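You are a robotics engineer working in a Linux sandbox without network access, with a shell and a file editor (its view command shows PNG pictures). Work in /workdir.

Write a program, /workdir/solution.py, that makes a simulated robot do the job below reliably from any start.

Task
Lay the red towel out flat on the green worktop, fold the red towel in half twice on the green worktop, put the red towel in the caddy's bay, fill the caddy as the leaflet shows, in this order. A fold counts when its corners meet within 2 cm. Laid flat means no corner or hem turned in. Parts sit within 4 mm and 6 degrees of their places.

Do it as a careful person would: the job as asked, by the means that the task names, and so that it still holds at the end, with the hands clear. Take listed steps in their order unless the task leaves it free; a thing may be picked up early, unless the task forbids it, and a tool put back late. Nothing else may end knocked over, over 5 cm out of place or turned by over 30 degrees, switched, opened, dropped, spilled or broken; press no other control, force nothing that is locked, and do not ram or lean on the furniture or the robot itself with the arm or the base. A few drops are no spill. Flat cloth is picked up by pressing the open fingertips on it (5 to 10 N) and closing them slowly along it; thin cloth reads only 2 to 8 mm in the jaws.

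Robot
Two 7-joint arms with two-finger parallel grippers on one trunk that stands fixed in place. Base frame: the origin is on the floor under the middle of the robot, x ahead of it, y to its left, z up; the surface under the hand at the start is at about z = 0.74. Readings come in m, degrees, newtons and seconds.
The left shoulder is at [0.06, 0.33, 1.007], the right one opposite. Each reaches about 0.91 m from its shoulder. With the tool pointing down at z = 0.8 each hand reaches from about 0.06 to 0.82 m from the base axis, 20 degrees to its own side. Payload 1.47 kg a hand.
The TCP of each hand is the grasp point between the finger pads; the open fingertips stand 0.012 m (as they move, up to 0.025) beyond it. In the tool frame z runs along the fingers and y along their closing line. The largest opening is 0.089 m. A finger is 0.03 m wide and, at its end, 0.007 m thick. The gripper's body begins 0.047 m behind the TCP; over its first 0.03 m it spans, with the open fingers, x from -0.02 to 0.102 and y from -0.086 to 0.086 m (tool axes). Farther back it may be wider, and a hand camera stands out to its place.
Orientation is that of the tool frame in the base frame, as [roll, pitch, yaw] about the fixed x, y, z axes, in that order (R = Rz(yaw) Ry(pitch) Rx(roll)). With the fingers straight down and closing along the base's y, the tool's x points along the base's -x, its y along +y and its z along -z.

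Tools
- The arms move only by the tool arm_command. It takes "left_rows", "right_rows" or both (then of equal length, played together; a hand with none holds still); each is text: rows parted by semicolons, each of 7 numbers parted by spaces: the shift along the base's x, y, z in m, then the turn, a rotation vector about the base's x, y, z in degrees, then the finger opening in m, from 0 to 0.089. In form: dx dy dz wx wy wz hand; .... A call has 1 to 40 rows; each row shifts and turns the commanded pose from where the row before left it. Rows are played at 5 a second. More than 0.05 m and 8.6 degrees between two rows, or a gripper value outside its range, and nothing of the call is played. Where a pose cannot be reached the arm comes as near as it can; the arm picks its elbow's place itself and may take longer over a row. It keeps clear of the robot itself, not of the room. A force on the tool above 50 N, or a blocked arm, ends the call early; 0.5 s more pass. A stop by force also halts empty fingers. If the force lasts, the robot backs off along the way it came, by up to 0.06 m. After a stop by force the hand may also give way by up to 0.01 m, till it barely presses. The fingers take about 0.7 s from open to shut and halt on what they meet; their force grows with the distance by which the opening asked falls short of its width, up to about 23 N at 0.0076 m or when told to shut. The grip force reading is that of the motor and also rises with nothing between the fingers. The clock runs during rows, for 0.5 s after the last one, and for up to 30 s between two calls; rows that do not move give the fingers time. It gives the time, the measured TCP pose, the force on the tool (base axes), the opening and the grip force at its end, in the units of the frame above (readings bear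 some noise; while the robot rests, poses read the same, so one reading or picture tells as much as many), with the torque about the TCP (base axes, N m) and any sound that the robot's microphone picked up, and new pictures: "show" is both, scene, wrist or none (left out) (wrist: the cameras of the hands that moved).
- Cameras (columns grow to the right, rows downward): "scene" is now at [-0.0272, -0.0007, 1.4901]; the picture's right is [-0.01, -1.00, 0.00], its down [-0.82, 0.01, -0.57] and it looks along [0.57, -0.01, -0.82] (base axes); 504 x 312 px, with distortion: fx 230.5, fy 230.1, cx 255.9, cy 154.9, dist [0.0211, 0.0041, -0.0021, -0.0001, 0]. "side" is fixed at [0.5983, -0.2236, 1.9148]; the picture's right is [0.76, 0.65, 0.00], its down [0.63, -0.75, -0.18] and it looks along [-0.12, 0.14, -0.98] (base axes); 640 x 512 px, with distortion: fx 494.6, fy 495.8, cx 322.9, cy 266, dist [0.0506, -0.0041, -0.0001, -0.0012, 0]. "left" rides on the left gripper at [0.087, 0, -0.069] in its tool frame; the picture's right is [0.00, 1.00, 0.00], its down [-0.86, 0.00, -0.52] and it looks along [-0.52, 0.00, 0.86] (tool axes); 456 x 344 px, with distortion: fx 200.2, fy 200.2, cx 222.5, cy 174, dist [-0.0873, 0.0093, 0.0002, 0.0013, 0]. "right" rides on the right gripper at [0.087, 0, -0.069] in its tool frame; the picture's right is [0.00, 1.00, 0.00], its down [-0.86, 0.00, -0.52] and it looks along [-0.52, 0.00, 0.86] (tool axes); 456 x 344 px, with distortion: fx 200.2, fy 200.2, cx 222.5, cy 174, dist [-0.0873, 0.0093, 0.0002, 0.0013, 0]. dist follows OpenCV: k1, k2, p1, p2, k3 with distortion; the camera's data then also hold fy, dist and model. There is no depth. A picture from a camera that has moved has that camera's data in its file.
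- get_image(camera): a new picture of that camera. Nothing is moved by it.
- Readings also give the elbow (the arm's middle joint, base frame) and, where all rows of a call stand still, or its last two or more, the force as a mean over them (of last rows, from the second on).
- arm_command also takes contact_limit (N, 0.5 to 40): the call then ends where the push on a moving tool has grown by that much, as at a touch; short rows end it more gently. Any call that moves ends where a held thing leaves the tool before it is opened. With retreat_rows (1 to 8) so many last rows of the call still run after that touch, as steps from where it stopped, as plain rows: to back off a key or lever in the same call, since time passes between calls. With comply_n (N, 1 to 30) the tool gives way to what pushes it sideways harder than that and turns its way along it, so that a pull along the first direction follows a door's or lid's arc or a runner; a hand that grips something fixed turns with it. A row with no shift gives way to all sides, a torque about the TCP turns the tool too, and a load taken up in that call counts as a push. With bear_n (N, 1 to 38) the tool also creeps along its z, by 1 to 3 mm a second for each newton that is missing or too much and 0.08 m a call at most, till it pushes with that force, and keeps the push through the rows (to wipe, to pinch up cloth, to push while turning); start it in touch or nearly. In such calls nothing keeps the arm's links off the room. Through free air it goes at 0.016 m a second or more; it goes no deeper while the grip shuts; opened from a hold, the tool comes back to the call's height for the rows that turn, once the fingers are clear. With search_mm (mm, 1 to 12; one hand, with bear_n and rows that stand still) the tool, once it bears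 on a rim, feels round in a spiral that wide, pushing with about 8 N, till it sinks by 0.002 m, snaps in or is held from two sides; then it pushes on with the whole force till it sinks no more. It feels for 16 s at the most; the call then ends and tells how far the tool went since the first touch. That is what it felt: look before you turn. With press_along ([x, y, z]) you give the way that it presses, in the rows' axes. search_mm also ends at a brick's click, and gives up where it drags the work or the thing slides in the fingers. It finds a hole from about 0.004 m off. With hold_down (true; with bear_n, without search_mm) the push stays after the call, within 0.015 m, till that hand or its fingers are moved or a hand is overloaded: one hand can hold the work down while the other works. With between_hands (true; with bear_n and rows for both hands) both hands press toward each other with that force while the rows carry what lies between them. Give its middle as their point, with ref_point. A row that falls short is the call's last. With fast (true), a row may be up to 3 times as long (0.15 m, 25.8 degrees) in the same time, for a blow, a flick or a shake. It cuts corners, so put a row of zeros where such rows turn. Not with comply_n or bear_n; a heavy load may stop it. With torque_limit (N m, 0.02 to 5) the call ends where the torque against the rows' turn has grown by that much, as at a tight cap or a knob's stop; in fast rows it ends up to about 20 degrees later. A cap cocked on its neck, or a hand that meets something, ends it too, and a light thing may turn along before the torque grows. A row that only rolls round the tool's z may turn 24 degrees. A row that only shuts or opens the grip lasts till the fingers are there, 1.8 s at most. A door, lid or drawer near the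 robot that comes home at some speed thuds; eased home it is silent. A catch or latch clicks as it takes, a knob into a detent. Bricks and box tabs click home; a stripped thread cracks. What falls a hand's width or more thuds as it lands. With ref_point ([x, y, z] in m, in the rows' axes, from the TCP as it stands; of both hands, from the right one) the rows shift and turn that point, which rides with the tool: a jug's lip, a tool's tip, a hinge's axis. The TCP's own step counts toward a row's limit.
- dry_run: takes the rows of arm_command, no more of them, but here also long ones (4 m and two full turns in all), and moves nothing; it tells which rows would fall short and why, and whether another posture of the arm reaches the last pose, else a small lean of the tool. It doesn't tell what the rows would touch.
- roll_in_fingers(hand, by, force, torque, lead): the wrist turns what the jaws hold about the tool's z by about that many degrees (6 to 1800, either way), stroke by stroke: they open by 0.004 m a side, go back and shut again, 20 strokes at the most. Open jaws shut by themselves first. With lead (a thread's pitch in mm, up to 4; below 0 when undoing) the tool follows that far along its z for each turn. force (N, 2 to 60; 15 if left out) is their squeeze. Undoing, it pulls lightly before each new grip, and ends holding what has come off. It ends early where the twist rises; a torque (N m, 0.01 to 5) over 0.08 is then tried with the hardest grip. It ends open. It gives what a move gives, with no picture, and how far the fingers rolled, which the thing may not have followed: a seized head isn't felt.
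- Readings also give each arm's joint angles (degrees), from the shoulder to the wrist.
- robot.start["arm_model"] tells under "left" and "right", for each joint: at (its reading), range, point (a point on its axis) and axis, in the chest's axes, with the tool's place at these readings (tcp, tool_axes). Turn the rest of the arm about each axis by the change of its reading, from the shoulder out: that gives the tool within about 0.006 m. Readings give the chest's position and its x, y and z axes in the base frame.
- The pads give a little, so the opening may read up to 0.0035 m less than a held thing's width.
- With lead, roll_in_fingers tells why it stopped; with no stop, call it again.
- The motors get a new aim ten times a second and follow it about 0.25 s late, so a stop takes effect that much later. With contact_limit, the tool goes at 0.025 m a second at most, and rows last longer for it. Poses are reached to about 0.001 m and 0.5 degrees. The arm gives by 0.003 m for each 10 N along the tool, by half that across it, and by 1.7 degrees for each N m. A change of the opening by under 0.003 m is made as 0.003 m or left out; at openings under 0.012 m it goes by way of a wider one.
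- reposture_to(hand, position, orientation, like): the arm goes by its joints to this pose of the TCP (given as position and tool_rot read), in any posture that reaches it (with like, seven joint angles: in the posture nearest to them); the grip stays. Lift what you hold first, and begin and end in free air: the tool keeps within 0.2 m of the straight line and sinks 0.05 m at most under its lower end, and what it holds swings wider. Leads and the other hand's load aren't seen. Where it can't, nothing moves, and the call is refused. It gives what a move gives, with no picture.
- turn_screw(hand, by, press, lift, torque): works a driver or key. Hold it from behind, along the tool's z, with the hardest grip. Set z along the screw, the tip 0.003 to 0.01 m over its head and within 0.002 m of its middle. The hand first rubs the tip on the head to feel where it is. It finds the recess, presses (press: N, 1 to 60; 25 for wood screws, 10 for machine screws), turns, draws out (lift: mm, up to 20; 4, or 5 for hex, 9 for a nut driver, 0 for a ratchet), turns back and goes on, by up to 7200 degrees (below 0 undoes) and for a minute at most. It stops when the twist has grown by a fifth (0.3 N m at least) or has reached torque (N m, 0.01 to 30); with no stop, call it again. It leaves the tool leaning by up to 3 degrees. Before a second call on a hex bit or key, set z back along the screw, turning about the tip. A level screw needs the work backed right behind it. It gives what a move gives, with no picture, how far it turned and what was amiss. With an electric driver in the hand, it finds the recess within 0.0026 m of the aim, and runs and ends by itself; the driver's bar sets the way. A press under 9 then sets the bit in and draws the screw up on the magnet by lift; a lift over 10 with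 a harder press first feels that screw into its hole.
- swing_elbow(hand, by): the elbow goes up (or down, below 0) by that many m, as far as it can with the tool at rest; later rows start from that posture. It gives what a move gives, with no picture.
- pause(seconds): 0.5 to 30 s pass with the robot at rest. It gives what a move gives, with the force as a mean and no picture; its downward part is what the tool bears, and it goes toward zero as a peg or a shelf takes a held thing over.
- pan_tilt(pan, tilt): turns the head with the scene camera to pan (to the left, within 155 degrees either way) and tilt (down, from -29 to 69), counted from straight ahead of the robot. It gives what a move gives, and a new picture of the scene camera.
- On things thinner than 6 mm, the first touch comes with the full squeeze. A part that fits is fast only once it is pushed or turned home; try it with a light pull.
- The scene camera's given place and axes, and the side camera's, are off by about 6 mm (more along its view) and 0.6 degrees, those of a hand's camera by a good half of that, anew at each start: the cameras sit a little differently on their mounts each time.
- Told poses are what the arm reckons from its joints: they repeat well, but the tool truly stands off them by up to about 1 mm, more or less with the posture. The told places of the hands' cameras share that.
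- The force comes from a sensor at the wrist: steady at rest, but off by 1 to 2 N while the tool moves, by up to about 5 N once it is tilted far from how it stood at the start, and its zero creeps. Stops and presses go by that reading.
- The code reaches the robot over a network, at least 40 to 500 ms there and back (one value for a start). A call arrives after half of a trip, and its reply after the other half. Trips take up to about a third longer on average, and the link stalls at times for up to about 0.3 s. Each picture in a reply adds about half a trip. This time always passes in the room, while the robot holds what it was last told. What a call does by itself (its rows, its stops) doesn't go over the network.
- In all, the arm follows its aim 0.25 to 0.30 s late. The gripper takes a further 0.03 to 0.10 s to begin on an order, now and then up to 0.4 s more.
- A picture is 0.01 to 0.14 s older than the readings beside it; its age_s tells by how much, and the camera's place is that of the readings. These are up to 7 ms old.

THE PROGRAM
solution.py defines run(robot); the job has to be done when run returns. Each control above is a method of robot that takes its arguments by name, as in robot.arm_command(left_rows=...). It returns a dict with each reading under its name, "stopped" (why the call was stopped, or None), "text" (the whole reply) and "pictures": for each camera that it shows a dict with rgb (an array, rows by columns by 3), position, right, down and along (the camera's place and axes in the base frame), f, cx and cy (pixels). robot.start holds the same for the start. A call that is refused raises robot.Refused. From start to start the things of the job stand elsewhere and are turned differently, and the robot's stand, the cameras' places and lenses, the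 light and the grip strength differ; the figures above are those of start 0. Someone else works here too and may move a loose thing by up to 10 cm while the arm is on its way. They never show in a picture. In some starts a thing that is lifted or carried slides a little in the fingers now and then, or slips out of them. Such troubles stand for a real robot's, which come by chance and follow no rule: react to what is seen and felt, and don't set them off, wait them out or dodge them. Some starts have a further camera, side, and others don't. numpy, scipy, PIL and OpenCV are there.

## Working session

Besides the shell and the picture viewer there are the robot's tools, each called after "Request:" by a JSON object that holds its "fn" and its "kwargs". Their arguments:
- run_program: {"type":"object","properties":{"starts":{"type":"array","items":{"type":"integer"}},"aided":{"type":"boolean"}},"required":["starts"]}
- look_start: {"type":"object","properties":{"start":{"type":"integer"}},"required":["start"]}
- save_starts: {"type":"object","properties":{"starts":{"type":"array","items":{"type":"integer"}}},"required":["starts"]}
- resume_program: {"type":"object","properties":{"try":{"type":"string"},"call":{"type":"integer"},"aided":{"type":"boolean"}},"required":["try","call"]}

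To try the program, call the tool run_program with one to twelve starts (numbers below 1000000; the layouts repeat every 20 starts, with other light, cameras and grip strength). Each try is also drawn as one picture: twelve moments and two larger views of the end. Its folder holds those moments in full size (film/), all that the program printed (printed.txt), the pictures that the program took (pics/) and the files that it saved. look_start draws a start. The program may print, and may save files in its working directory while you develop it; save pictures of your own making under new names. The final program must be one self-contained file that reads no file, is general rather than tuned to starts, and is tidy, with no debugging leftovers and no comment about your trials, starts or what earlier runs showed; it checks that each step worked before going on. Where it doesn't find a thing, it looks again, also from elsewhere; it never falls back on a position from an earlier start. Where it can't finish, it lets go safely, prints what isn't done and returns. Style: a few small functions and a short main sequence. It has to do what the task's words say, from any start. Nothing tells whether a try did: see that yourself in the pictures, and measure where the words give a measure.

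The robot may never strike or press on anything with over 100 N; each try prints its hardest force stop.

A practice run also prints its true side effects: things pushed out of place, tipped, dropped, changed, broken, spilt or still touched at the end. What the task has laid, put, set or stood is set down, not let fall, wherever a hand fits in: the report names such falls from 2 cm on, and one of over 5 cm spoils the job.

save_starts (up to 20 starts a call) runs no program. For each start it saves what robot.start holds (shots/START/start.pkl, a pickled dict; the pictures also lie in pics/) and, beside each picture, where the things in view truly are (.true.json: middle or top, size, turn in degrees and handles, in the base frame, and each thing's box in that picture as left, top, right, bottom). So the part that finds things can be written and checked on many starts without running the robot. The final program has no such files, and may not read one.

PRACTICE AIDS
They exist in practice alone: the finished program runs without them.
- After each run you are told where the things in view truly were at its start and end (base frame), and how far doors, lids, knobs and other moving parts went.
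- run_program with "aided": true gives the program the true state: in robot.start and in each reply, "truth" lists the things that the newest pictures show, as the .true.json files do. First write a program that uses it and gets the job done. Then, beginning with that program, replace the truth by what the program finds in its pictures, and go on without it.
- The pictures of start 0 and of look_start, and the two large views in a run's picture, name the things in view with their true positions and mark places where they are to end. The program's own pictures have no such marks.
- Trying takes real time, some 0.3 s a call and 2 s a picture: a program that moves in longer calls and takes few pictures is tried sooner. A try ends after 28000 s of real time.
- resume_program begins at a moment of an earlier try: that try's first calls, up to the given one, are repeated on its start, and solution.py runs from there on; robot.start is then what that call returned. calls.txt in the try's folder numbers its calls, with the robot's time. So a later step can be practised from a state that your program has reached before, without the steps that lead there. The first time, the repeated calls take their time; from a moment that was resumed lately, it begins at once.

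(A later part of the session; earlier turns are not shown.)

```bash
cd /workdir; python3 dev/t34.py 55; python3 dev/t36.py 55; cat dev/t37.py; cat dev/mm.py; sed -n 1,200p runs/055_start133/log.txt | tail -60 | cut -c1-220
```

```text
055_start129 F1 -3,0 p29 | U 59,3,23 D 56,-11,21 | U 59,9,20 D 51,-15,20 | U 40,-462,-299 D 31,-472,-300 | U 84,-100,-188 D 75,-110,-186 | stack -3,-1  -3,2  -12,12
055_start130 F1 -3,-1 p24 | U 58,-4,22 D 56,-11,20 | U 56,-12,22 D 45,-23,20 | U -2,-411,-313 D -11,-421,-312 | U 94,-84,-190 D 85,-94,-189 | stack -4,-1  5,-10  -4,0
055_start131 F1 -4,-6 p25 | U 55,-3,26 D 57,-4,19 | U 51,15,27 D 53,3,17 | U 3,-447,-300 D 1,-451,-300 | U 83,-97,-186 D 81,-101,-185 | stack -5,-2  -7,-4  -9,0
055_start132 F1 -15,-6 p37 | U 51,-5,42 D 43,-15,9 | U 50,3,42 D 40,-16,10 | U -22,-412,-310 D -19,-381,-308 | U 77,-115,-190 D 80,-84,-188 | stack 2,-3  -8,20  -6,-11
055_start133 F1 -2,0 p24 | U 58,-5,20 D 55,-13,20 | U 60,2,20 D 57,-4,18 | U -8,-436,-315 D -20,-457,-312 | U 96,-74,-192 D 85,-96,-189 | stack -4,-1  12,-23  0,-1
055_start134 F1 -8,-4 p29 | U 57,-9,25 D 55,-10,25 | U 54,-17,28 D 49,-18,24 | U 5,-471,-301 D -3,-476,-299 | U 87,-92,-189 D 80,-97,-187 | stack -7,-4  4,-7  -4,-2
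055_start135 F1 -5,-1 p26 | U 54,8,23 D 54,-4,17 | U 55,9,20 D 47,-17,15 | U -16,-440,-313 D -22,-448,-313 | U 86,-93,-186 D 80,-101,-186 | stack -5,-4  -1,-10  -7,-2
055_start136 F1 -3,-2 p27 | U 55,-4,23 D 53,-9,20 | U 53,-4,27 D 41,-22,15 | U -21,-404,-309 D -27,-411,-303 | U 83,-92,-188 D 76,-99,-182 | stack -4,-2  -4,-5  -12,2
055_start137 F1 -6,-4 p35 | U 53,-2,35 D 57,-2,22 | U 54,4,29 D 46,-21,19 | U -17,-419,-310 D -21,-423,-309 | U 84,-94,-187 D 80,-98,-186 | stack -11,-1  -4,-6  -8,-2
055_start138 F1 -5,-1 p28 | U 55,-12,19 D 54,-12,15 | U 59,5,17 D 48,-17,14 | U -12,-396,-287 D -19,-406,-296 | U 90,-91,-177 D 82,-101,-185 | stack -8,-1  -1,-9  -6,1
055_start141 F1 -2,-1 p23 | U 55,-7,24 D 50,-8,21 | U 50,-21,25 D 43,-13,13 | U -17,-387,-308 D -22,-384,-309 | U 87,-104,-185 D 82,-101,-186 | stack -6,1  -5,9  -9,6
055_start142 F1 -5,-5 p25 | U 58,-7,22 D 55,-11,19 | U 60,-1,21 D 42,-24,18 | U -12,-394,-311 D -18,-399,-309 | U 89,-94,-188 D 83,-99,-186 | stack -2,-1  1,-5  -5,0
12 055_start132 nearL=c3 open 1.0 W 295,296 z 0,0,0,1 p23,28 w23,28 F1 0,-4|-15,-6 <<<
17 055_start137 nearL=c1 open 0.98 W 284,294 z 0,0,0,0 p67,25 p25 w25,25 F1 -10,-1|-6,-4
1 of 12
# t37.py run [starts] : corners (bottom, 2nd, 3rd, top) relative to the second at the stack, raised, hanging, in bay, stowed; x,y,z in the hand's heading frame
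import sys,re,glob,numpy as np,itertools
f=lambda v:','.join(str(int(round(x))) for x in v)
for d in sorted(glob.glob(f'runs/{int(sys.argv[1]):03d}_start*')):
    if len(sys.argv)>2 and d.split('start')[1] not in sys.argv[2].split(','): continue
    order=None; print(d[5:],end='')
    for l in open(d+'/log.txt'):
        m=re.match(r'#(\d+) (look \w+|snap) (\[\[.*?\]\])(.*)',l); tag=None
        if m: C=np.array(eval(m[3])); n=m[1]; tag=m[4].strip() if m[2]=='snap' else None
        if l.startswith('aim'):
            left=np.argsort(-C[:,1]); L=sorted(left[:2],key=lambda i:C[i,0]); R=sorted(left[2:],key=lambda i:C[i,0]); order=[L[0],L[1],R[1],R[0]]
        if l.startswith('pinched') and ',' not in l: print(' p'+f([eval(l[8:])[0]*1e4]),end='')
        if l.startswith(('stack','stowed')): tag=l[:6]
        if order and tag and tag[:3] in ('sta','sto','rai','in ','han','rel'):
            c=C[order]; print(f'\n   #{n} {tag[:5]:5} z{c[1,2]-741:<4}','  '.join(f'{f(x-c[1]):11}' for x in c[[0,2,3]]),f'MAX {max(np.linalg.norm(a-b) for a,b in itertools.combinations(C,2)):.0f}',end='')
    print()
# mm.py run start cols calls : hand pictures (pNNN) and scene snaps (hNNN) in one sheet
import sys,os,pickle,cv2,numpy as np
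ims=[]; cols=int(sys.argv[1])
for spec in sys.argv[2:]:
    run,ss,cs=spec.split(':')
    for s in ss.split(','):
      for c in cs.split(','):
        d=f'runs/{int(run):03d}_start{s}/'; c=int(c)
        if os.path.exists(d+f'p{c:03d}.pkl'): im=pickle.load(open(d+f'p{c:03d}.pkl','rb'))['pic']['rgb'][30:300,60:400,::-1].copy()
        elif os.path.exists(d+f'h{c:03d}.png'): im=cv2.resize(cv2.imread(d+f'h{c:03d}.png')[50:265,120:390],(340,270),interpolation=cv2.INTER_CUBIC)
        else: im=np.zeros((270,340,3),np.uint8)
        cv2.putText(im,f'{s}:{c}',(3,14),0,0.5,(0,255,255),1); ims.append(im)
while len(ims)%cols: ims.append(ims[0]*0)
cv2.imwrite('view/a.png',np.vstack([np.hstack(ims[i:i+cols]) for i in range(0,len(ims),cols)]))
#54 t=135.4 (2.7) L [0.448 0.109 0.862] [ 90   0 -45] F[-0.4, -0.4, 1.0] w0.07 j[ 24   3 -10 140  68  49  51] 
#55 t=137.1 (1.7) L [0.446 0.046 0.797] [ 90   0 -45] F[-0.3, -0.7, 0.7] w0.07 j[ 28  16  -4 135  83  42  42] 
#56 t=138.9 (1.8) L [0.447 0.046 0.798] [ 90   0 -45] F[-0.5, -0.9, 0.4] w0.0024 j[ 28  16  -4 135  83  42  43] 
#57 t=140.0 (1.1) R [ 0.447 -0.008  0.84 ] [-90   0   0] F[0.1, -0.4, 0.1] w0.0244 j[ 29  16  12 119  -5  45 134] 
#58 t=141.3 (1.3) R [ 0.447 -0.058  0.87 ] [-90   0   0] F[0.2, -0.2, 0.5] w0.0244 j[ 24   8  11 125  -1  48 126] 
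#59 t=143.2 (1.9) L [0.477 0.046 0.935] [ 90   0 -45] F[-0.5, -0.6, 0.3] w0.0024 j[ 27   2  -6 130  61  49  68] 
#60 t=146.1 (2.9) R [ 0.461 -0.106  0.927] [-90   0  70] F[0.2, -0.2, -0.5] w0.0888 j[  4   6  -2 137  79  73  40] 
#61 t=148.0 (1.9) R [ 0.461 -0.002  0.888] [-90   0  70] F[0.7, -0.6, -0.3] w0.0888 j[ 12  15   6 132  93  62  35] 
#62 t=150.2 (2.2) R [ 0.477 -0.     0.888] [-90   0  70] F[0.1, -0.5, -0.2] w0.0128 j[ 12  17   6 129  92  62  36] 
#63 t=152.9 (2.7) R [ 0.477 -0.025  0.879] [-90   0  70] F[0.3, -0.1, -0.3] w0.0024 j[ 10  17   4 131  90  65  34] 
pinched [0.0024, 0.0024]
#64 t=154.2 (1.3) L [0.477 0.046 0.934] [ 90   0 -45] F[-0.6, -0.4, 0.3] w0.0304 j[ 27   2  -6 130  61  49  68] 
#65 t=155.7 (1.5) L [0.477 0.109 0.998] [ 90   0 -45] F[-0.6, -0.8, 0.3] w0.0304 j[ 22  -7 -11 129  51  60  73] 
#66 look right [[482, -41, 823], [490, -40, 826], [524, 315, 742], [520, 314, 741]] 0.36
#67 t=160.9 (5.2) L [0.38  0.363 1.12 ] [0 0 0] F[-0.2, 0.1, 0.2] w0.0884 j[ 25 -32 -21 119 -11  91   7] 
#68 t=165.8 (4.9) R [ 0.502 -0.136  0.935] [0 0 0] F[0.3, -0.1, -0.2] w0.0024 j[ 18   4   6 117  -1  59  24] 
#69 t=169.2 (3.4) L [0.415 0.154 0.945] [ 0 20  0] F[0.3, 0.0, 0.6] w0.0884 j[ 27 -24   2 150 -14  38  40] 
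#70 look left [[562, -135, 928], [557, -128, 929], [547, 172, 742], [543, 172, 741]] 0.38
#71 t=173.1 (3.9) L [0.379 0.362 1.12 ] [0 0 0] F[0.1, -0.1, 0.1] w0.0884 j[ 25 -32 -21 119 -11  92   7] 
corner [551.357 172.29 ] 88.67837629362306 [-126.468 -200.095]
#72 t=179.1 (6.0) R [0.499 0.116 0.781] [-1  0  0] F[-0.2, -0.1, 0.7] w0.0024 j[ 37  43  11  87 -10  51  52] 
#73 look right [[559, 112, 776], [556, 118, 774], [546, 172, 742], [542, 171, 741]] 0.26
landing [51. 58.] [-5.224 -1.93 ]
#74 t=180.7 (1.6) R [0.5   0.124 0.781] [-1  0  0] F[0.2, -0.5, 0.4] w0.0196 j[ 38  44  10  85 -10  52  53] 
#75 t=182.8 (2.1) R [0.5   0.161 0.811] [-1  0  0] F[0.2, -0.3, 0.2] w0.0196 j[41 47 11 74 -9 59 54] 
#76 snap [[558, 149, 745], [546, 171, 744], [546, 172, 742], [542, 171, 741]] released
#77 t=185.7 (2.9) R [0.539 0.16  0.777] [-2  0  0] F[-0.2, -0.3, 0.4] w0.0 j[40 57  9 63 -9 61 51] 
#78 t=187.2 (1.5) R [0.539 0.16  0.772] [-2  0  0] F[0.1, -0.4, 0.4] w0.0 j[40 57  9 63 -9 60 51] 
#79 t=188.5 (1.3) R [0.539 0.16  0.843] [-2  0  0] F[-0.3, -0.9, -0.5] w0.0 j[40 52 10 60 -8 68 51] 
#80 t=192.6 (4.1) R [ 0.449 -0.287  1.066] [ 0 20  0] F[-0.1, 0.0, 0.4] w0.0884 j[ 17 -33  -8 137  -9  56  14] 
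#81 look right [[558, 149, 745], [546, 171, 744], [546, 172, 742], [542, 171, 741]] 0.26
caddy match 0.7909018
#82 t=197.5 (4.9) R [0.394 0.074 0.916] [ 0 20  0] F[0.2, -0.3, 0.1] w0.0884 j[ 26   8  30 121 -30  44  76] 
#83 look right [[558, 149, 745], [546, 171, 744], [546, 172, 742], [542, 171, 741]] 0.26
stack [160.091 224.553]
#84 t=202.2 (4.7) R [0.498 0.149 0.83 ] [85  0  0] F[-0.2, -0.6, 0.0] w0.0764 j[ 24  49  36  76 -30  64 -22] 
#85 look right [[558, 149, 745], [546, 171, 744], [546, 172, 742], [542, 171, 741]] 0.26
drift [-1.49  -2.634] 0.94
#86 t=203.8 swing right [0.216 0.128 0.16 ] [0.181 0.158 0.176] None
#87 t=205.1 (1.3) R [0.5   0.149 0.775] [84  0  0] F[0.2, -0.4, 0.0] w0.0764 j[ 39  49  12  78 -11  54 -31] 
#88 t=208.2 (3.1) R [0.536 0.152 0.769] [84  0  1] F[-4.9, 0.4, 18.1] w0.0072 j[ 38  55  12  68 -11  57 -34] 
pinched [0.0072]
#89 t=209.4 (1.2) R [0.536 0.145 0.784] [84  0  0] F[0.1, -0.5, 0.0] w0.0072 j[ 37  53  12  69 -11  59 -34] 
#90 t=211.6 (2.2) R [0.536 0.153 0.87 ] [84  0  1] F[-0.1, -0.6, -0.3] w0.0072 j[ 38  48  13  63 -10  69 -34] 
#91 look right [[551, 159, 834], [550, 177, 836], [549, 178, 833], [545, 172, 830]] 0.13
left behind 0.02
#92 snap [[551, 159, 834], [550, 177, 835], [549, 178, 833], [545, 172, 829]] raised
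#93 t=217.6 (6.0) R [ 0.464 -0.227  1.027] [-7 30 -4] F[0.1, -0.2, 0.3] w0.0072 j[  8 -32  10 146 -12  38  33] 
#94 snap [[481, -247, 1004], [501, -245, 1009], [504, -244, 1007], [501, -239, 1001]] hanging
#95 t=224.6 (7.0) R [ 0.645 -0.281  0.785] [-8  5 -1] F[0.6, -0.3, 3.1] w0.0072 j[-22  37  30 104 -29  42  32] 
#96 snap [[652, -299, 757], [669, -300, 755], [672, -298, 752], [666, -296, 748]] in bay
#97 look right [[652, -299, 757], [669, -300, 755], [672, -298, 752], [666, -296, 748]] 0.2
#98 t=228.6 (4.0) R [ 0.651 -0.237  0.765] [-8  5  0] F[-0.1, -1.3, 3.7] w0.0884 j[-16  41  29 100 -30  41  36] 
#99 snap [[650, -295, 748], [670, -293, 753], [673, -291, 751], [666, -288, 747]] opened
#100 look right [[650, -295, 748], [670, -294, 752], [673, -291, 751], [666, -288, 747]] 0.2
#101 t=230.2 (1.6) R [ 0.651 -0.237  0.824] [-8  5  0] F[0.0, -0.5, 0.0] w0.088 j[-18  35  32 100 -26  47  34] 
#102 t=232.7 (2.5) R [ 0.501 -0.23   0.985] [ 0 20  0] F[0.1, -0.4, 0.6] w0.088 j[-24 -21  37 138  13  40   4] 
#103 look right [[658, -297, 747], [675, -291, 753], [676, -289, 752], [666, -286, 747]] 0.21
bay 4638 0
stowed
```

```bash
cd /workdir; cat src/f_cloth.py; cat src/a_base.py
```

```text
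# ---------------------------------------------------------------- seeing the towel

TOWEL_LENGTH, TOWEL_WIDTH, STRIPE_PITCH = 0.45, 0.30, 0.05
Tip = namedtuple("Tip", "xy inward angle blunt bent askew")


class Cloth:
    """The towel's outline on the worktop, as a view shows it, with a point each millimetre."""

    def __init__(self, view, scene):
        room = scene.room
        self.plan = plan = Plan(view, (room.front - 0.06, free_from(scene) - 0.2), (room.front + 0.57, room.left), TABLE + 0.002)
        off_caddy = (abs(turned(plan.xy - scene.caddy[:2], -scene.caddy[2])) > CADDY_HALF + 0.012).any(-1)
        off_leaflet = (plan.xy[..., 0] < room.leaflet_foot - 0.015) | (plan.xy[..., 1] > room.leaflet_left + 0.03)
        cover = np.exp(plan.light - worktop_nearby(plan, plan.light)) * (plan.red + 1.5 * plan.blue)
        red = ((cover > 0.37) | (plan.red > 0.6)) & ndimage.binary_dilation(plan.red > 0.6, iterations=13)
        red &= off_caddy & off_leaflet & (plan.xy[..., 0] > room.front + 0.004)
        patches = blobs(ndimage.binary_opening(ndimage.binary_closing(red, iterations=2), iterations=2), 1500)
        if not patches:
            raise Failed("the towel was not found")
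        self.mask = ndimage.binary_fill_holes(patches[0])
        self.middle, self.area = plan.xy[self.mask].mean(0), self.mask.sum() * plan.step ** 2
        cells = max(cv2.findContours(np.uint8(self.mask), cv2.RETR_EXTERNAL, cv2.CHAIN_APPROX_NONE)[0], key=len)[:, 0, ::-1]
        self.edge = evenly(ndimage.gaussian_filter1d(plan.low + cells * plan.step, 1.5, axis=0, mode="wrap"))
        self.visible = plan.sample(ndimage.binary_erosion(plan.seen, iterations=5) * 1.0, self.edge) > 0.5

    def tips(self):
        """The pointed places of the outline."""
        before, after = (np.roll(self.edge, k, axis=0) - self.edge for k in (25, -25))
        opening = (bearing(before.T) - bearing(after.T)) % 360
        sharpest = (opening == ndimage.minimum_filter1d(opening, 45, mode="wrap")) & (opening < 140)
        in_view = ndimage.minimum_filter1d(self.visible, 51, mode="wrap")
        return [self.tip_at(index) for index in np.flatnonzero(sharpest & in_view)]

    def tip_at(self, index):
        sides = [self.edge.take(index + way * np.arange(8, 45), axis=0, mode="wrap") for way in (-1, 1)]
        middles = [side.mean(0) for side in sides]
        ways = [np.linalg.svd(side - m)[2][0] for side, m in zip(sides, middles)]
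        ways = [way * np.sign(way @ (m - self.edge[index])) for way, m in zip(ways, middles)]
        bent = max(np.std((side - m) @ turned(way, 90)) for side, m, way in zip(sides, middles, ways))
        meeting = middles[0] + ways[0] * np.linalg.lstsq(np.array([ways[0], -ways[1]]).T, middles[1] - middles[0], rcond=None)[0][0]
        near = self.edge.take(index + np.arange(-20, 21), axis=0, mode="wrap")
        angle = (bearing(ways[0]) - bearing(ways[1])) % 360
        inward = bearing(ways[1]) + angle / 2
        xy = near[(near @ unit(inward)).argmin()]
        return Tip(xy, inward, angle, length(near - meeting).min(), bent, self.askew(xy + 0.04 * unit(inward), inward + 45))

    def askew(self, xy, heading):
        """How little the stripes round a place run along and across a heading, from 0 to 2."""
        near = ndimage.binary_erosion(self.mask & self.plan.seen, iterations=4) & (length(self.plan.xy - xy) < 0.045)
        along, across = np.gradient(self.plan.red)
        slope = (along + 1j * across)[near] * np.exp(-1j * np.radians(heading))
        return 1 - np.sum(abs(slope) ** 2 * np.cos(4 * np.angle(slope))) / (np.sum(abs(slope) ** 2) + 1e-9)

    def frame(self, heading):
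        """The bearing, near this one, of a side of the rectangle round the outline, and the outline along and across it."""
        heading += wrap(cv2.minAreaRect(np.float32(self.edge * 1000))[2] - heading, 90)
        return heading, turned(self.edge - self.middle, -heading)

    def lengthwise(self):
        """The bearing, from 0 to 180, of the outline's longer sides."""
        heading, local = self.frame(0)
        return (heading + 90 * np.ptp(local, axis=0).argmax()) % 180

    def thread(self, heading):
        """A map of the distance along the weave in about this direction, read from the stripes that cross it."""
        plain = (self.plan.xy - self.middle) @ unit(heading)
        inner = ndimage.binary_erosion(self.mask, iterations=3) & self.plan.seen
        wave = np.where(inner, self.plan.red - self.plan.red[inner].mean(), 0) * np.exp(-2j * np.pi * plain / STRIPE_PITCH)
        wave = ndimage.gaussian_filter(wave, 22)
        usual = wave[inner].mean()
        return plain + (np.angle(usual) + np.angle(wave / usual)) * STRIPE_PITCH / (2 * np.pi)

    def sides(self, heading):
        """For the outline's two sides that face against and along a heading: their points and their places on the weave."""
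        heading, local = self.frame(heading)
        low, high = local.min(0), local.max(0)
        between = (local[:, 1] > low[1] + 0.035) & (local[:, 1] < high[1] - 0.035)
        sides = [self.edge[between & (way * local[:, 0] > 0)] for way in (-1, 1)]
        thread = self.thread(heading)
        return sides, [self.plan.sample(thread, side) for side in sides], thread

    def is_open(self):
        return self.area > 0.86 * TOWEL_LENGTH * TOWEL_WIDTH

    def turned_in(self, allowed):
        """Where the outline falls most short of a rectangle of the weave that has the towel's size; None if it lies flat."""
        heading = self.lengthwise()
        (_, ends, along), (_, hems, across) = self.sides(heading), self.sides(heading + 90)
        low = np.array([np.percentile(places[0], 25) for places in (ends, hems)])
        high = np.array([np.percentile(places[1], 75) for places in (ends, hems)])
        full = outline((low + high) / 2 + box(*(high - low) / 2), 100)
        shown = np.stack([self.plan.sample(thread, self.edge) for thread in (along, across)], -1)
        gaps = np.nan_to_num(length(full[:, None] - shown), nan=1)
        worst = gaps[gaps.min(1).argmax()]
        log('flat', round(worst.min() * 1000, 1), high - low)  #DEV
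        if worst.min() > allowed or (high - low < [TOWEL_LENGTH - 0.017, TOWEL_WIDTH - 0.017]).any() or not self.visible.all():
            return self.edge[worst.argmin()]
        return None

    def skew(self):
        """How much farther to the left the far corners of the towel's ends lie than their near ones."""
        ends = [turned(end - self.middle, -self.lengthwise()) for end in self.sides(90)[0]]
        return -TOWEL_WIDTH * np.mean([np.polyfit(end[:, 1], end[:, 0], 1)[0] for end in ends])

    def halving_line(self, heading, inset):
        """The ends, so far inside the outline, of the thread in about this direction that halves the cloth."""
        _, ends, thread = self.sides(heading + 90)
        half = np.mean([np.median(end) for end in ends])
        heading = self.frame(heading)[0]
        inside = [side + way * inset * unit(heading) for side, way in zip(self.sides(heading)[0], (1, -1))]
        return np.array([side[np.argsort(abs(self.plan.sample(thread, side) - half))[:15]].mean(0) for side in inside])

    def margins(self):
        """The places on the weave of the near side and of the right end."""
        return np.array([np.median(self.sides(heading)[1][0]) for heading in (0, 90)])

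    def far_left(self):
        """The corner between the outline's far side and its left end, and the bearing of that side."""
        tip, heading = self.edge[(self.edge @ unit(55)).argmax()], 90.0
        for reach in (0.03, 0.012, 0.006):
            across, along = turned(self.edge - tip, -heading - 90).T
            side, end = (abs(across) < reach) & (abs(along - 0.085) < 0.07), (abs(along) < reach) & (abs(across - 0.05) < 0.035)
            if min(side.sum(), end.sum()) < 30:
                raise Failed("the towel's end is out of shape")
            slope, offset = np.polyfit(along[side], across[side], 1)
            tip, heading = tip + turned([offset, np.median(along[end])], heading + 90), heading - np.degrees(slope)
        return tip, heading

    def drift(self, view, xy):
        """How far a closer view shows the cloth round a place from where this one does; NaN if it is not there."""
        close = Plan(view, xy - 0.08, xy + 0.08, self.plan.z, 0.002)

        def likeness(shift):
            both = np.array([close.red, self.plan.sample(self.plan.red, close.xy - shift)]).reshape(2, -1)
            return np.corrcoef(both[:, np.isfinite(both).all(0)])[0, 1]

        shift = climb(likeness, np.zeros(2), 0.003)
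        log('drift', shift * 1000, round(likeness(shift), 2))  #DEV
        return shift if likeness(shift) > 0.7 else np.full(2, np.nan)


def overhang(view, corner, heading, margins):
    """How far a top layer with these margins reaches beyond the sides that leave a corner along and across a heading."""
    plan = Plan(view, corner - 0.2, corner + 0.2, TABLE + 0.006)
    local = turned(plan.xy - corner, -heading)
    window = plan.seen & (abs(local - [0.065, 0.125]) < 0.05).all(-1) & (plan.red > 0.1)
    if window.sum() < 2000:
        raise Failed("the fold did not come to lie on the towel")
    pale = np.maximum(np.median(plan.red[window]) - plan.red[window], 0)
    wave = -pale @ np.exp(-2j * np.pi * local[window] / STRIPE_PITCH)
    return wrap(np.angle(wave) * STRIPE_PITCH / (2 * np.pi) - margins, STRIPE_PITCH)


def evenly(loop):
    """A closed line with its points a millimetre apart."""
    loop = np.vstack([loop, loop[:1]])
    along = np.append(0, np.cumsum(length(np.diff(loop, axis=0))))
    return np.stack([np.interp(np.arange(0, along[-1], 0.001), along, values) for values in loop.T], -1)
"""Lay a towel flat, fold it twice, stow it in the caddy's bay and fill the caddy's holes.

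A hand's pose is the array [x, y, z, heading, lean x, lean y, opening]: the heading is the
bearing from the TCP to the hand's camera, the lean is how far the fingers point off the vertical.
"""
import os, pickle, time  #DEV
from collections import namedtuple
from contextlib import suppress
from itertools import chain

import cv2
import numpy as np
from scipy import ndimage, optimize
from scipy.spatial.transform import Rotation

LEFT, RIGHT = "left", "right"
SHOULDER = {LEFT: np.array([0.06, 0.33, 1.007]), RIGHT: np.array([0.06, -0.33, 1.007])}
OPEN = 0.089
TABLE = 0.74
UP = np.array([0.0, 0.0, 1.0])
np.set_printoptions(precision=3, suppress=True, linewidth=200)  #DEV
def log(*a):  #DEV
    with open('log.txt', 'a') as f: print(*a, file=f)  #DEV


class Failed(Exception):
    """A step did not work out."""


# ---------------------------------------------------------------- geometry

def unit(degrees):
    return np.array([np.cos(np.radians(degrees)), np.sin(np.radians(degrees))])


def bearing(vector):
    return np.degrees(np.arctan2(vector[1], vector[0]))


def wrap(degrees, period=360.0):
    return (degrees + period / 2) % period - period / 2


def length(vector):
    return np.linalg.norm(vector, axis=-1)


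def turned(points, degrees):
    return np.asarray(points) @ np.array([unit(degrees), unit(degrees + 90)])


def pose(xy, z, heading, opening, lean=(0, 0)):
    return np.array([xy[0], xy[1], z, heading, lean[0], lean[1], opening], float)


def changed(old, shift=(0, 0, 0), z=None, heading=None, lean=None, opening=None):
    new = old.copy()
    new[:len(shift)] += shift
    for index, value in ((2, z), (3, heading), (slice(4, 6), lean), (6, opening)):
        if value is not None:
            new[index] = value
    return new


def attitude(p):
    return Rotation.from_rotvec([p[5], -p[4], 0], degrees=True) * Rotation.from_euler("xz", [180, p[3]], degrees=True)


def azimuth(hand, xy):
    return bearing(np.asarray(xy)[:2] - SHOULDER[hand][:2])


def wrist(hand, p):
    """Where a pose puts the wrist, counted from the shoulder."""
    outward = np.append(unit(azimuth(hand, p)), 0)
    along = attitude(p).apply(UP)
    across = outward - along * (outward @ along)
    return p[:3] - 0.247 * along - 0.076 * across / length(across) - SHOULDER[hand]


def wrist_out(hand, p):
    return wrist(hand, p)[:2] @ unit(azimuth(hand, p))


def reachable(hand, p):
    """Whether the wrist is within reach and off the shoulder's vertical."""
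    return wrist_out(hand, p) > 0.12 and 0.16 < length(wrist(hand, p)) < 0.635


def in_reach(hand, p, toward=None):
    """The pose, leant as little as makes it reachable: along a bearing, or else to or from the shoulder."""
    way = unit(azimuth(hand, p) if toward is None else toward)
    leant = (changed(p, lean=p[4:6] + extra * way) for extra in sorted(range(-60, 61), key=abs))
    return next((q for q in leant if reachable(hand, q)), p)


def turnable(hand, xy, heading):
    """The heading nearest to the wanted one that the wrist's last joint allows at this place."""
    return azimuth(hand, xy) + np.clip(wrap(heading - azimuth(hand, xy)), -165, 165)


# ---------------------------------------------------------------- arms

class Arms:
    """Moves the hands through poses and takes their pictures."""

    def __init__(self, robot):
        self.robot = robot
        self.state = robot.start
        self.opening = {LEFT: OPEN, RIGHT: OPEN}
        self.camera_shift = {LEFT: np.zeros(3), RIGHT: np.zeros(3)}
        self.n = 0; self.things = {}  #DEV
        for h in self.opening:  #DEV
            self.opening[h] = 0.0 if self.state[h + '_finger_force'] > 8 or self.state[h + '_grip_width'] < 0.009 else min(OPEN, self.state[h + '_grip_width'])  #DEV

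    def at(self, hand):
        turn = Rotation.from_euler("xyz", self.state[hand + "_tool_rot"], degrees=True)
        along = turn.apply([0, 0, 1])
        lean = unit(bearing(along)) * np.degrees(np.arccos(np.clip(-along[2], -1, 1)))
        heading = bearing((Rotation.from_rotvec([-lean[1], lean[0], 0], degrees=True) * turn).apply([1, 0, 0]))
        place = self.state[hand + "_position"]
        wound = azimuth(hand, place) + self.state[hand + "_joint angles"][6] * (1 if hand == LEFT else -1)
        return pose(place, place[2], wound + wrap(heading - wound), self.opening[hand], lean)

    def width(self, hand):
        return self.state[hand + "_grip_width"]

    def twisted(self, hand):
        """Whether the upper arm has rolled so far that the shoulder will soon be at its end."""
        return abs(self.state[hand + "_joint angles"][2]) > 75

    def call(self, control, **arguments):
        try:
            self.state = control(**arguments)
        except self.robot.Refused as refusal:
            raise Failed(f"the robot refused a move ({refusal})")

    def move(self, paths, step=0.045, rest=0, **options):
        """Go through each hand's list of poses, leg by leg together; tells whether the hands fell short."""
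        paths = {hand: np.vstack([self.at(hand), path]) for hand, path in paths.items()}
        rows = {hand: [] for hand in paths}
        for leg in range(len(next(iter(paths.values()))) - 1):
            spans = [path[leg + 1] - path[leg] for path in paths.values()]
            count = max(max(length(s[:3]) / step, (abs(s[3]) + length(s[4:6])) / 8, 1) for s in spans)
            for hand, path in paths.items():
                poses = np.linspace(path[leg], path[leg + 1], int(np.ceil(count)) + 1)
                rows[hand] += [[*(b[:3] - a[:3]), *(attitude(b) * attitude(a).inv()).as_rotvec(degrees=True), b[6]]
                               for a, b in zip(poses, poses[1:])]
        self.play({hand: r + [[0] * 6 + r[-1][6:]] * rest for hand, r in rows.items()}, **options)
        return bool(self.state["stopped"]) or any(length(self.at(hand)[:3] - path[-1, :3]) > 0.012 for hand, path in paths.items())

    def play(self, rows, **options):
        """Play rows in calls that each turn the hands by a limited angle, since the elbows swing along."""
        rows = {hand: np.array(r, float) for hand, r in rows.items()}
        while len(next(iter(rows.values()))):
            count = min(40, *(np.sum(np.cumsum(abs(r[:, 5])) < 95) for r in rows.values()))
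            for hand in rows:
                self.mind_elbow(hand)
            texts = {hand + "_rows": ";".join(" ".join(f"{v:.5f}" for v in row) for row in r[:count]) for hand, r in rows.items()}
            t0 = self.state['time_s']  #DEV
            self.call(self.robot.arm_command, **texts, **options)
            self.opening.update({hand: r[:count][-1, 6] for hand, r in rows.items()})
            self.n += 1; s = self.state  #DEV
            short = [l[:130] for l in s['text'].split('\n') if 'out of reach' in l or 'sound' in l or 'clear of' in l or 'first touch' in l]  #DEV
            log(f"#{self.n} t={s['time_s']:.1f} ({s['time_s']-t0:.1f})", *[f"{h[0].upper()} {self.at(h)[:3]} {self.at(h)[3:6].round().astype(int)} F{s[h+'_force']} w{s[h+'_grip_width']} j{np.round(s[h+'_joint angles']).astype(int)}" for h in rows], (s['stopped'] or '')[:110], *short)  #DEV
            for t in s.get('truth') or []:  #DEV
                if t['name'] == 'red towel' and getattr(self, 'trace', 0): log('   T', np.round(np.array(t['own_corners']) * 1000).astype(int).tolist())  #DEV
            if self.state["stopped"]:
                return
            rows = {hand: r[count:] for hand, r in rows.items()}

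    def mind_elbow(self, hand):
        """Raise an elbow that has swung aside, where it might meet a wall."""
        reach = wrist(hand, self.at(hand))
        elbow = self.state[hand + "_elbow"] - SHOULDER[hand]
        aside = elbow[:2] @ unit(bearing(reach) + 90)
        if abs(aside) > 0.02 + 0.35 * length(np.cross(elbow, reach)) / length(reach):
            self.call(self.robot.swing_elbow, hand=hand, by=0.3)
            self.n += 1; log(f"#{self.n} t={self.state['time_s']:.1f} swing", hand, elbow, self.state[hand + '_elbow'] - SHOULDER[hand], self.state['stopped'])  #DEV

    def unwind(self, hand, p):
        """Go by the joints to a pose, with the elbow up and the wrist in the middle of its range."""
        swing = azimuth(hand, p) * (-1 if hand == LEFT else 1)
        self.call(self.robot.reposture_to, hand=hand, position=list(p[:3]), like=[swing, -30, 0, 135, 0, 60, swing],
                  orientation=list(attitude(p).as_euler("xyz", degrees=True)))
        self.n += 1; log(f"#{self.n} t={self.state['time_s']:.1f} reposture", hand, self.state[hand + '_joint angles'], self.state['stopped'])  #DEV

    def look(self, hand):
        reply = self.robot.get_image(camera=hand)
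        self.n += 1; self.things.update({t['name']: t for t in reply.get('truth') or []})  #DEV
        pickle.dump({'pic': reply['pictures'][hand], 'truth': dict(self.things), 'at': self.at(hand), 'hand': hand, 'shift': self.camera_shift[hand], 'width': self.width(hand)}, open(f'p{self.n:03d}.pkl', 'wb'))  #DEV
        t = self.things.get('red towel'); log(f'#{self.n} look', hand, *([np.round(np.array(t['own_corners']) * 1000).astype(int).tolist(), t['lies_open']] if t else []))  #DEV
        return View(reply["pictures"][hand], self.camera_shift[hand], self.width(hand))
```

```bash
cd /workdir; python3 dev/mm.py 4 55:133:66,73,83,85 55:132:113,116,123,125 55:138:138,141,148,150; grep -n "look\|snap\|pinched" runs/055_start132/log.txt | tail -32 | cut -c1-150
```

```text
44:#37 look left [[310, 440, 741], [499, 239, 742], [646, 644, 741], [419, 696, 741]] 0.79
50:#43 look left [[362, 120, 741], [632, 50, 742], [633, 484, 741], [346, 493, 741]] 0.95
60:#50 look left [[339, 336, 741], [427, 83, 741], [644, 455, 741], [349, 492, 741]] 0.65
67:#56 look left [[268, 268, 678], [481, 161, 742], [609, 570, 741], [330, 667, 741]] 0.94
69:#58 look left [[268, 268, 678], [481, 161, 742], [609, 570, 741], [330, 667, 741]] 0.94
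76:#64 look left [[264, 13, 730], [544, 91, 741], [428, 503, 741], [272, 428, 610]] 0.78
78:#66 look left [[264, 13, 730], [544, 91, 741], [428, 503, 741], [272, 428, 610]] 0.78
85:#72 look left [[329, 285, 741], [617, 231, 742], [699, 657, 741], [410, 711, 741]] 1.0
91:#78 look left [[344, 61, 741], [640, 56, 742], [650, 488, 741], [355, 498, 741]] 1.0
98:#82 look left [[344, 61, 741], [640, 56, 742], [650, 488, 741], [355, 498, 741]] 1.0
100:#83 look right [[344, 61, 741], [640, 56, 742], [650, 488, 741], [355, 498, 741]] 1.0
105:pinched [0.0023, 0.0028]
106:#86 look left [[373, 57, 741], [617, 53, 742], [629, 490, 741], [378, 495, 741]] 0.86
107:#87 look right [[373, 57, 741], [617, 53, 742], [629, 490, 741], [378, 495, 741]] 0.86
112:#92 snap [[423, 52, 741], [438, 58, 742], [443, 494, 742], [443, 490, 741]] doubled
124:pinched [0.0023, 0.0037]
127:#106 look right [[386, 30, 836], [396, 63, 833], [420, 389, 742], [421, 386, 741]] 0.35
131:#110 look left [[454, -93, 952], [447, -85, 920], [452, 193, 742], [453, 190, 741]] 0.34
135:#113 look right [[454, 133, 798], [444, 152, 766], [455, 191, 742], [455, 188, 741]] 0.25
139:#116 snap [[450, 193, 750], [449, 184, 746], [455, 191, 742], [455, 188, 741]] released
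144:#121 look right [[446, 211, 741], [448, 180, 744], [454, 191, 742], [456, 188, 741]] 0.25
147:#123 look right [[446, 211, 741], [448, 180, 744], [454, 191, 742], [456, 188, 741]] 0.25
150:#125 look right [[446, 211, 741], [448, 180, 744], [454, 191, 742], [456, 188, 741]] 0.25
155:pinched [0.0115]
158:#131 look right [[451, 212, 832], [451, 179, 831], [454, 197, 819], [454, 193, 817]] 0.15
160:#132 snap [[451, 212, 832], [451, 179, 831], [454, 197, 818], [454, 193, 817]] raised
162:#134 snap [[396, -200, 1004], [368, -198, 988], [389, -204, 986], [389, -203, 984]] hanging
164:#136 snap [[566, -242, 751], [533, -242, 752], [547, -256, 747], [542, -257, 747]] in bay
165:#137 look right [[566, -242, 751], [533, -242, 752], [547, -256, 747], [542, -256, 747]] 0.18
167:#139 snap [[565, -239, 747], [531, -236, 751], [544, -251, 748], [540, -250, 747]] opened
168:#140 look right [[565, -239, 747], [531, -236, 751], [544, -250, 748], [540, -250, 747]] 0.19
171:#143 look right [[569, -249, 747], [536, -241, 755], [553, -250, 747], [546, -246, 747]] 0.2
```

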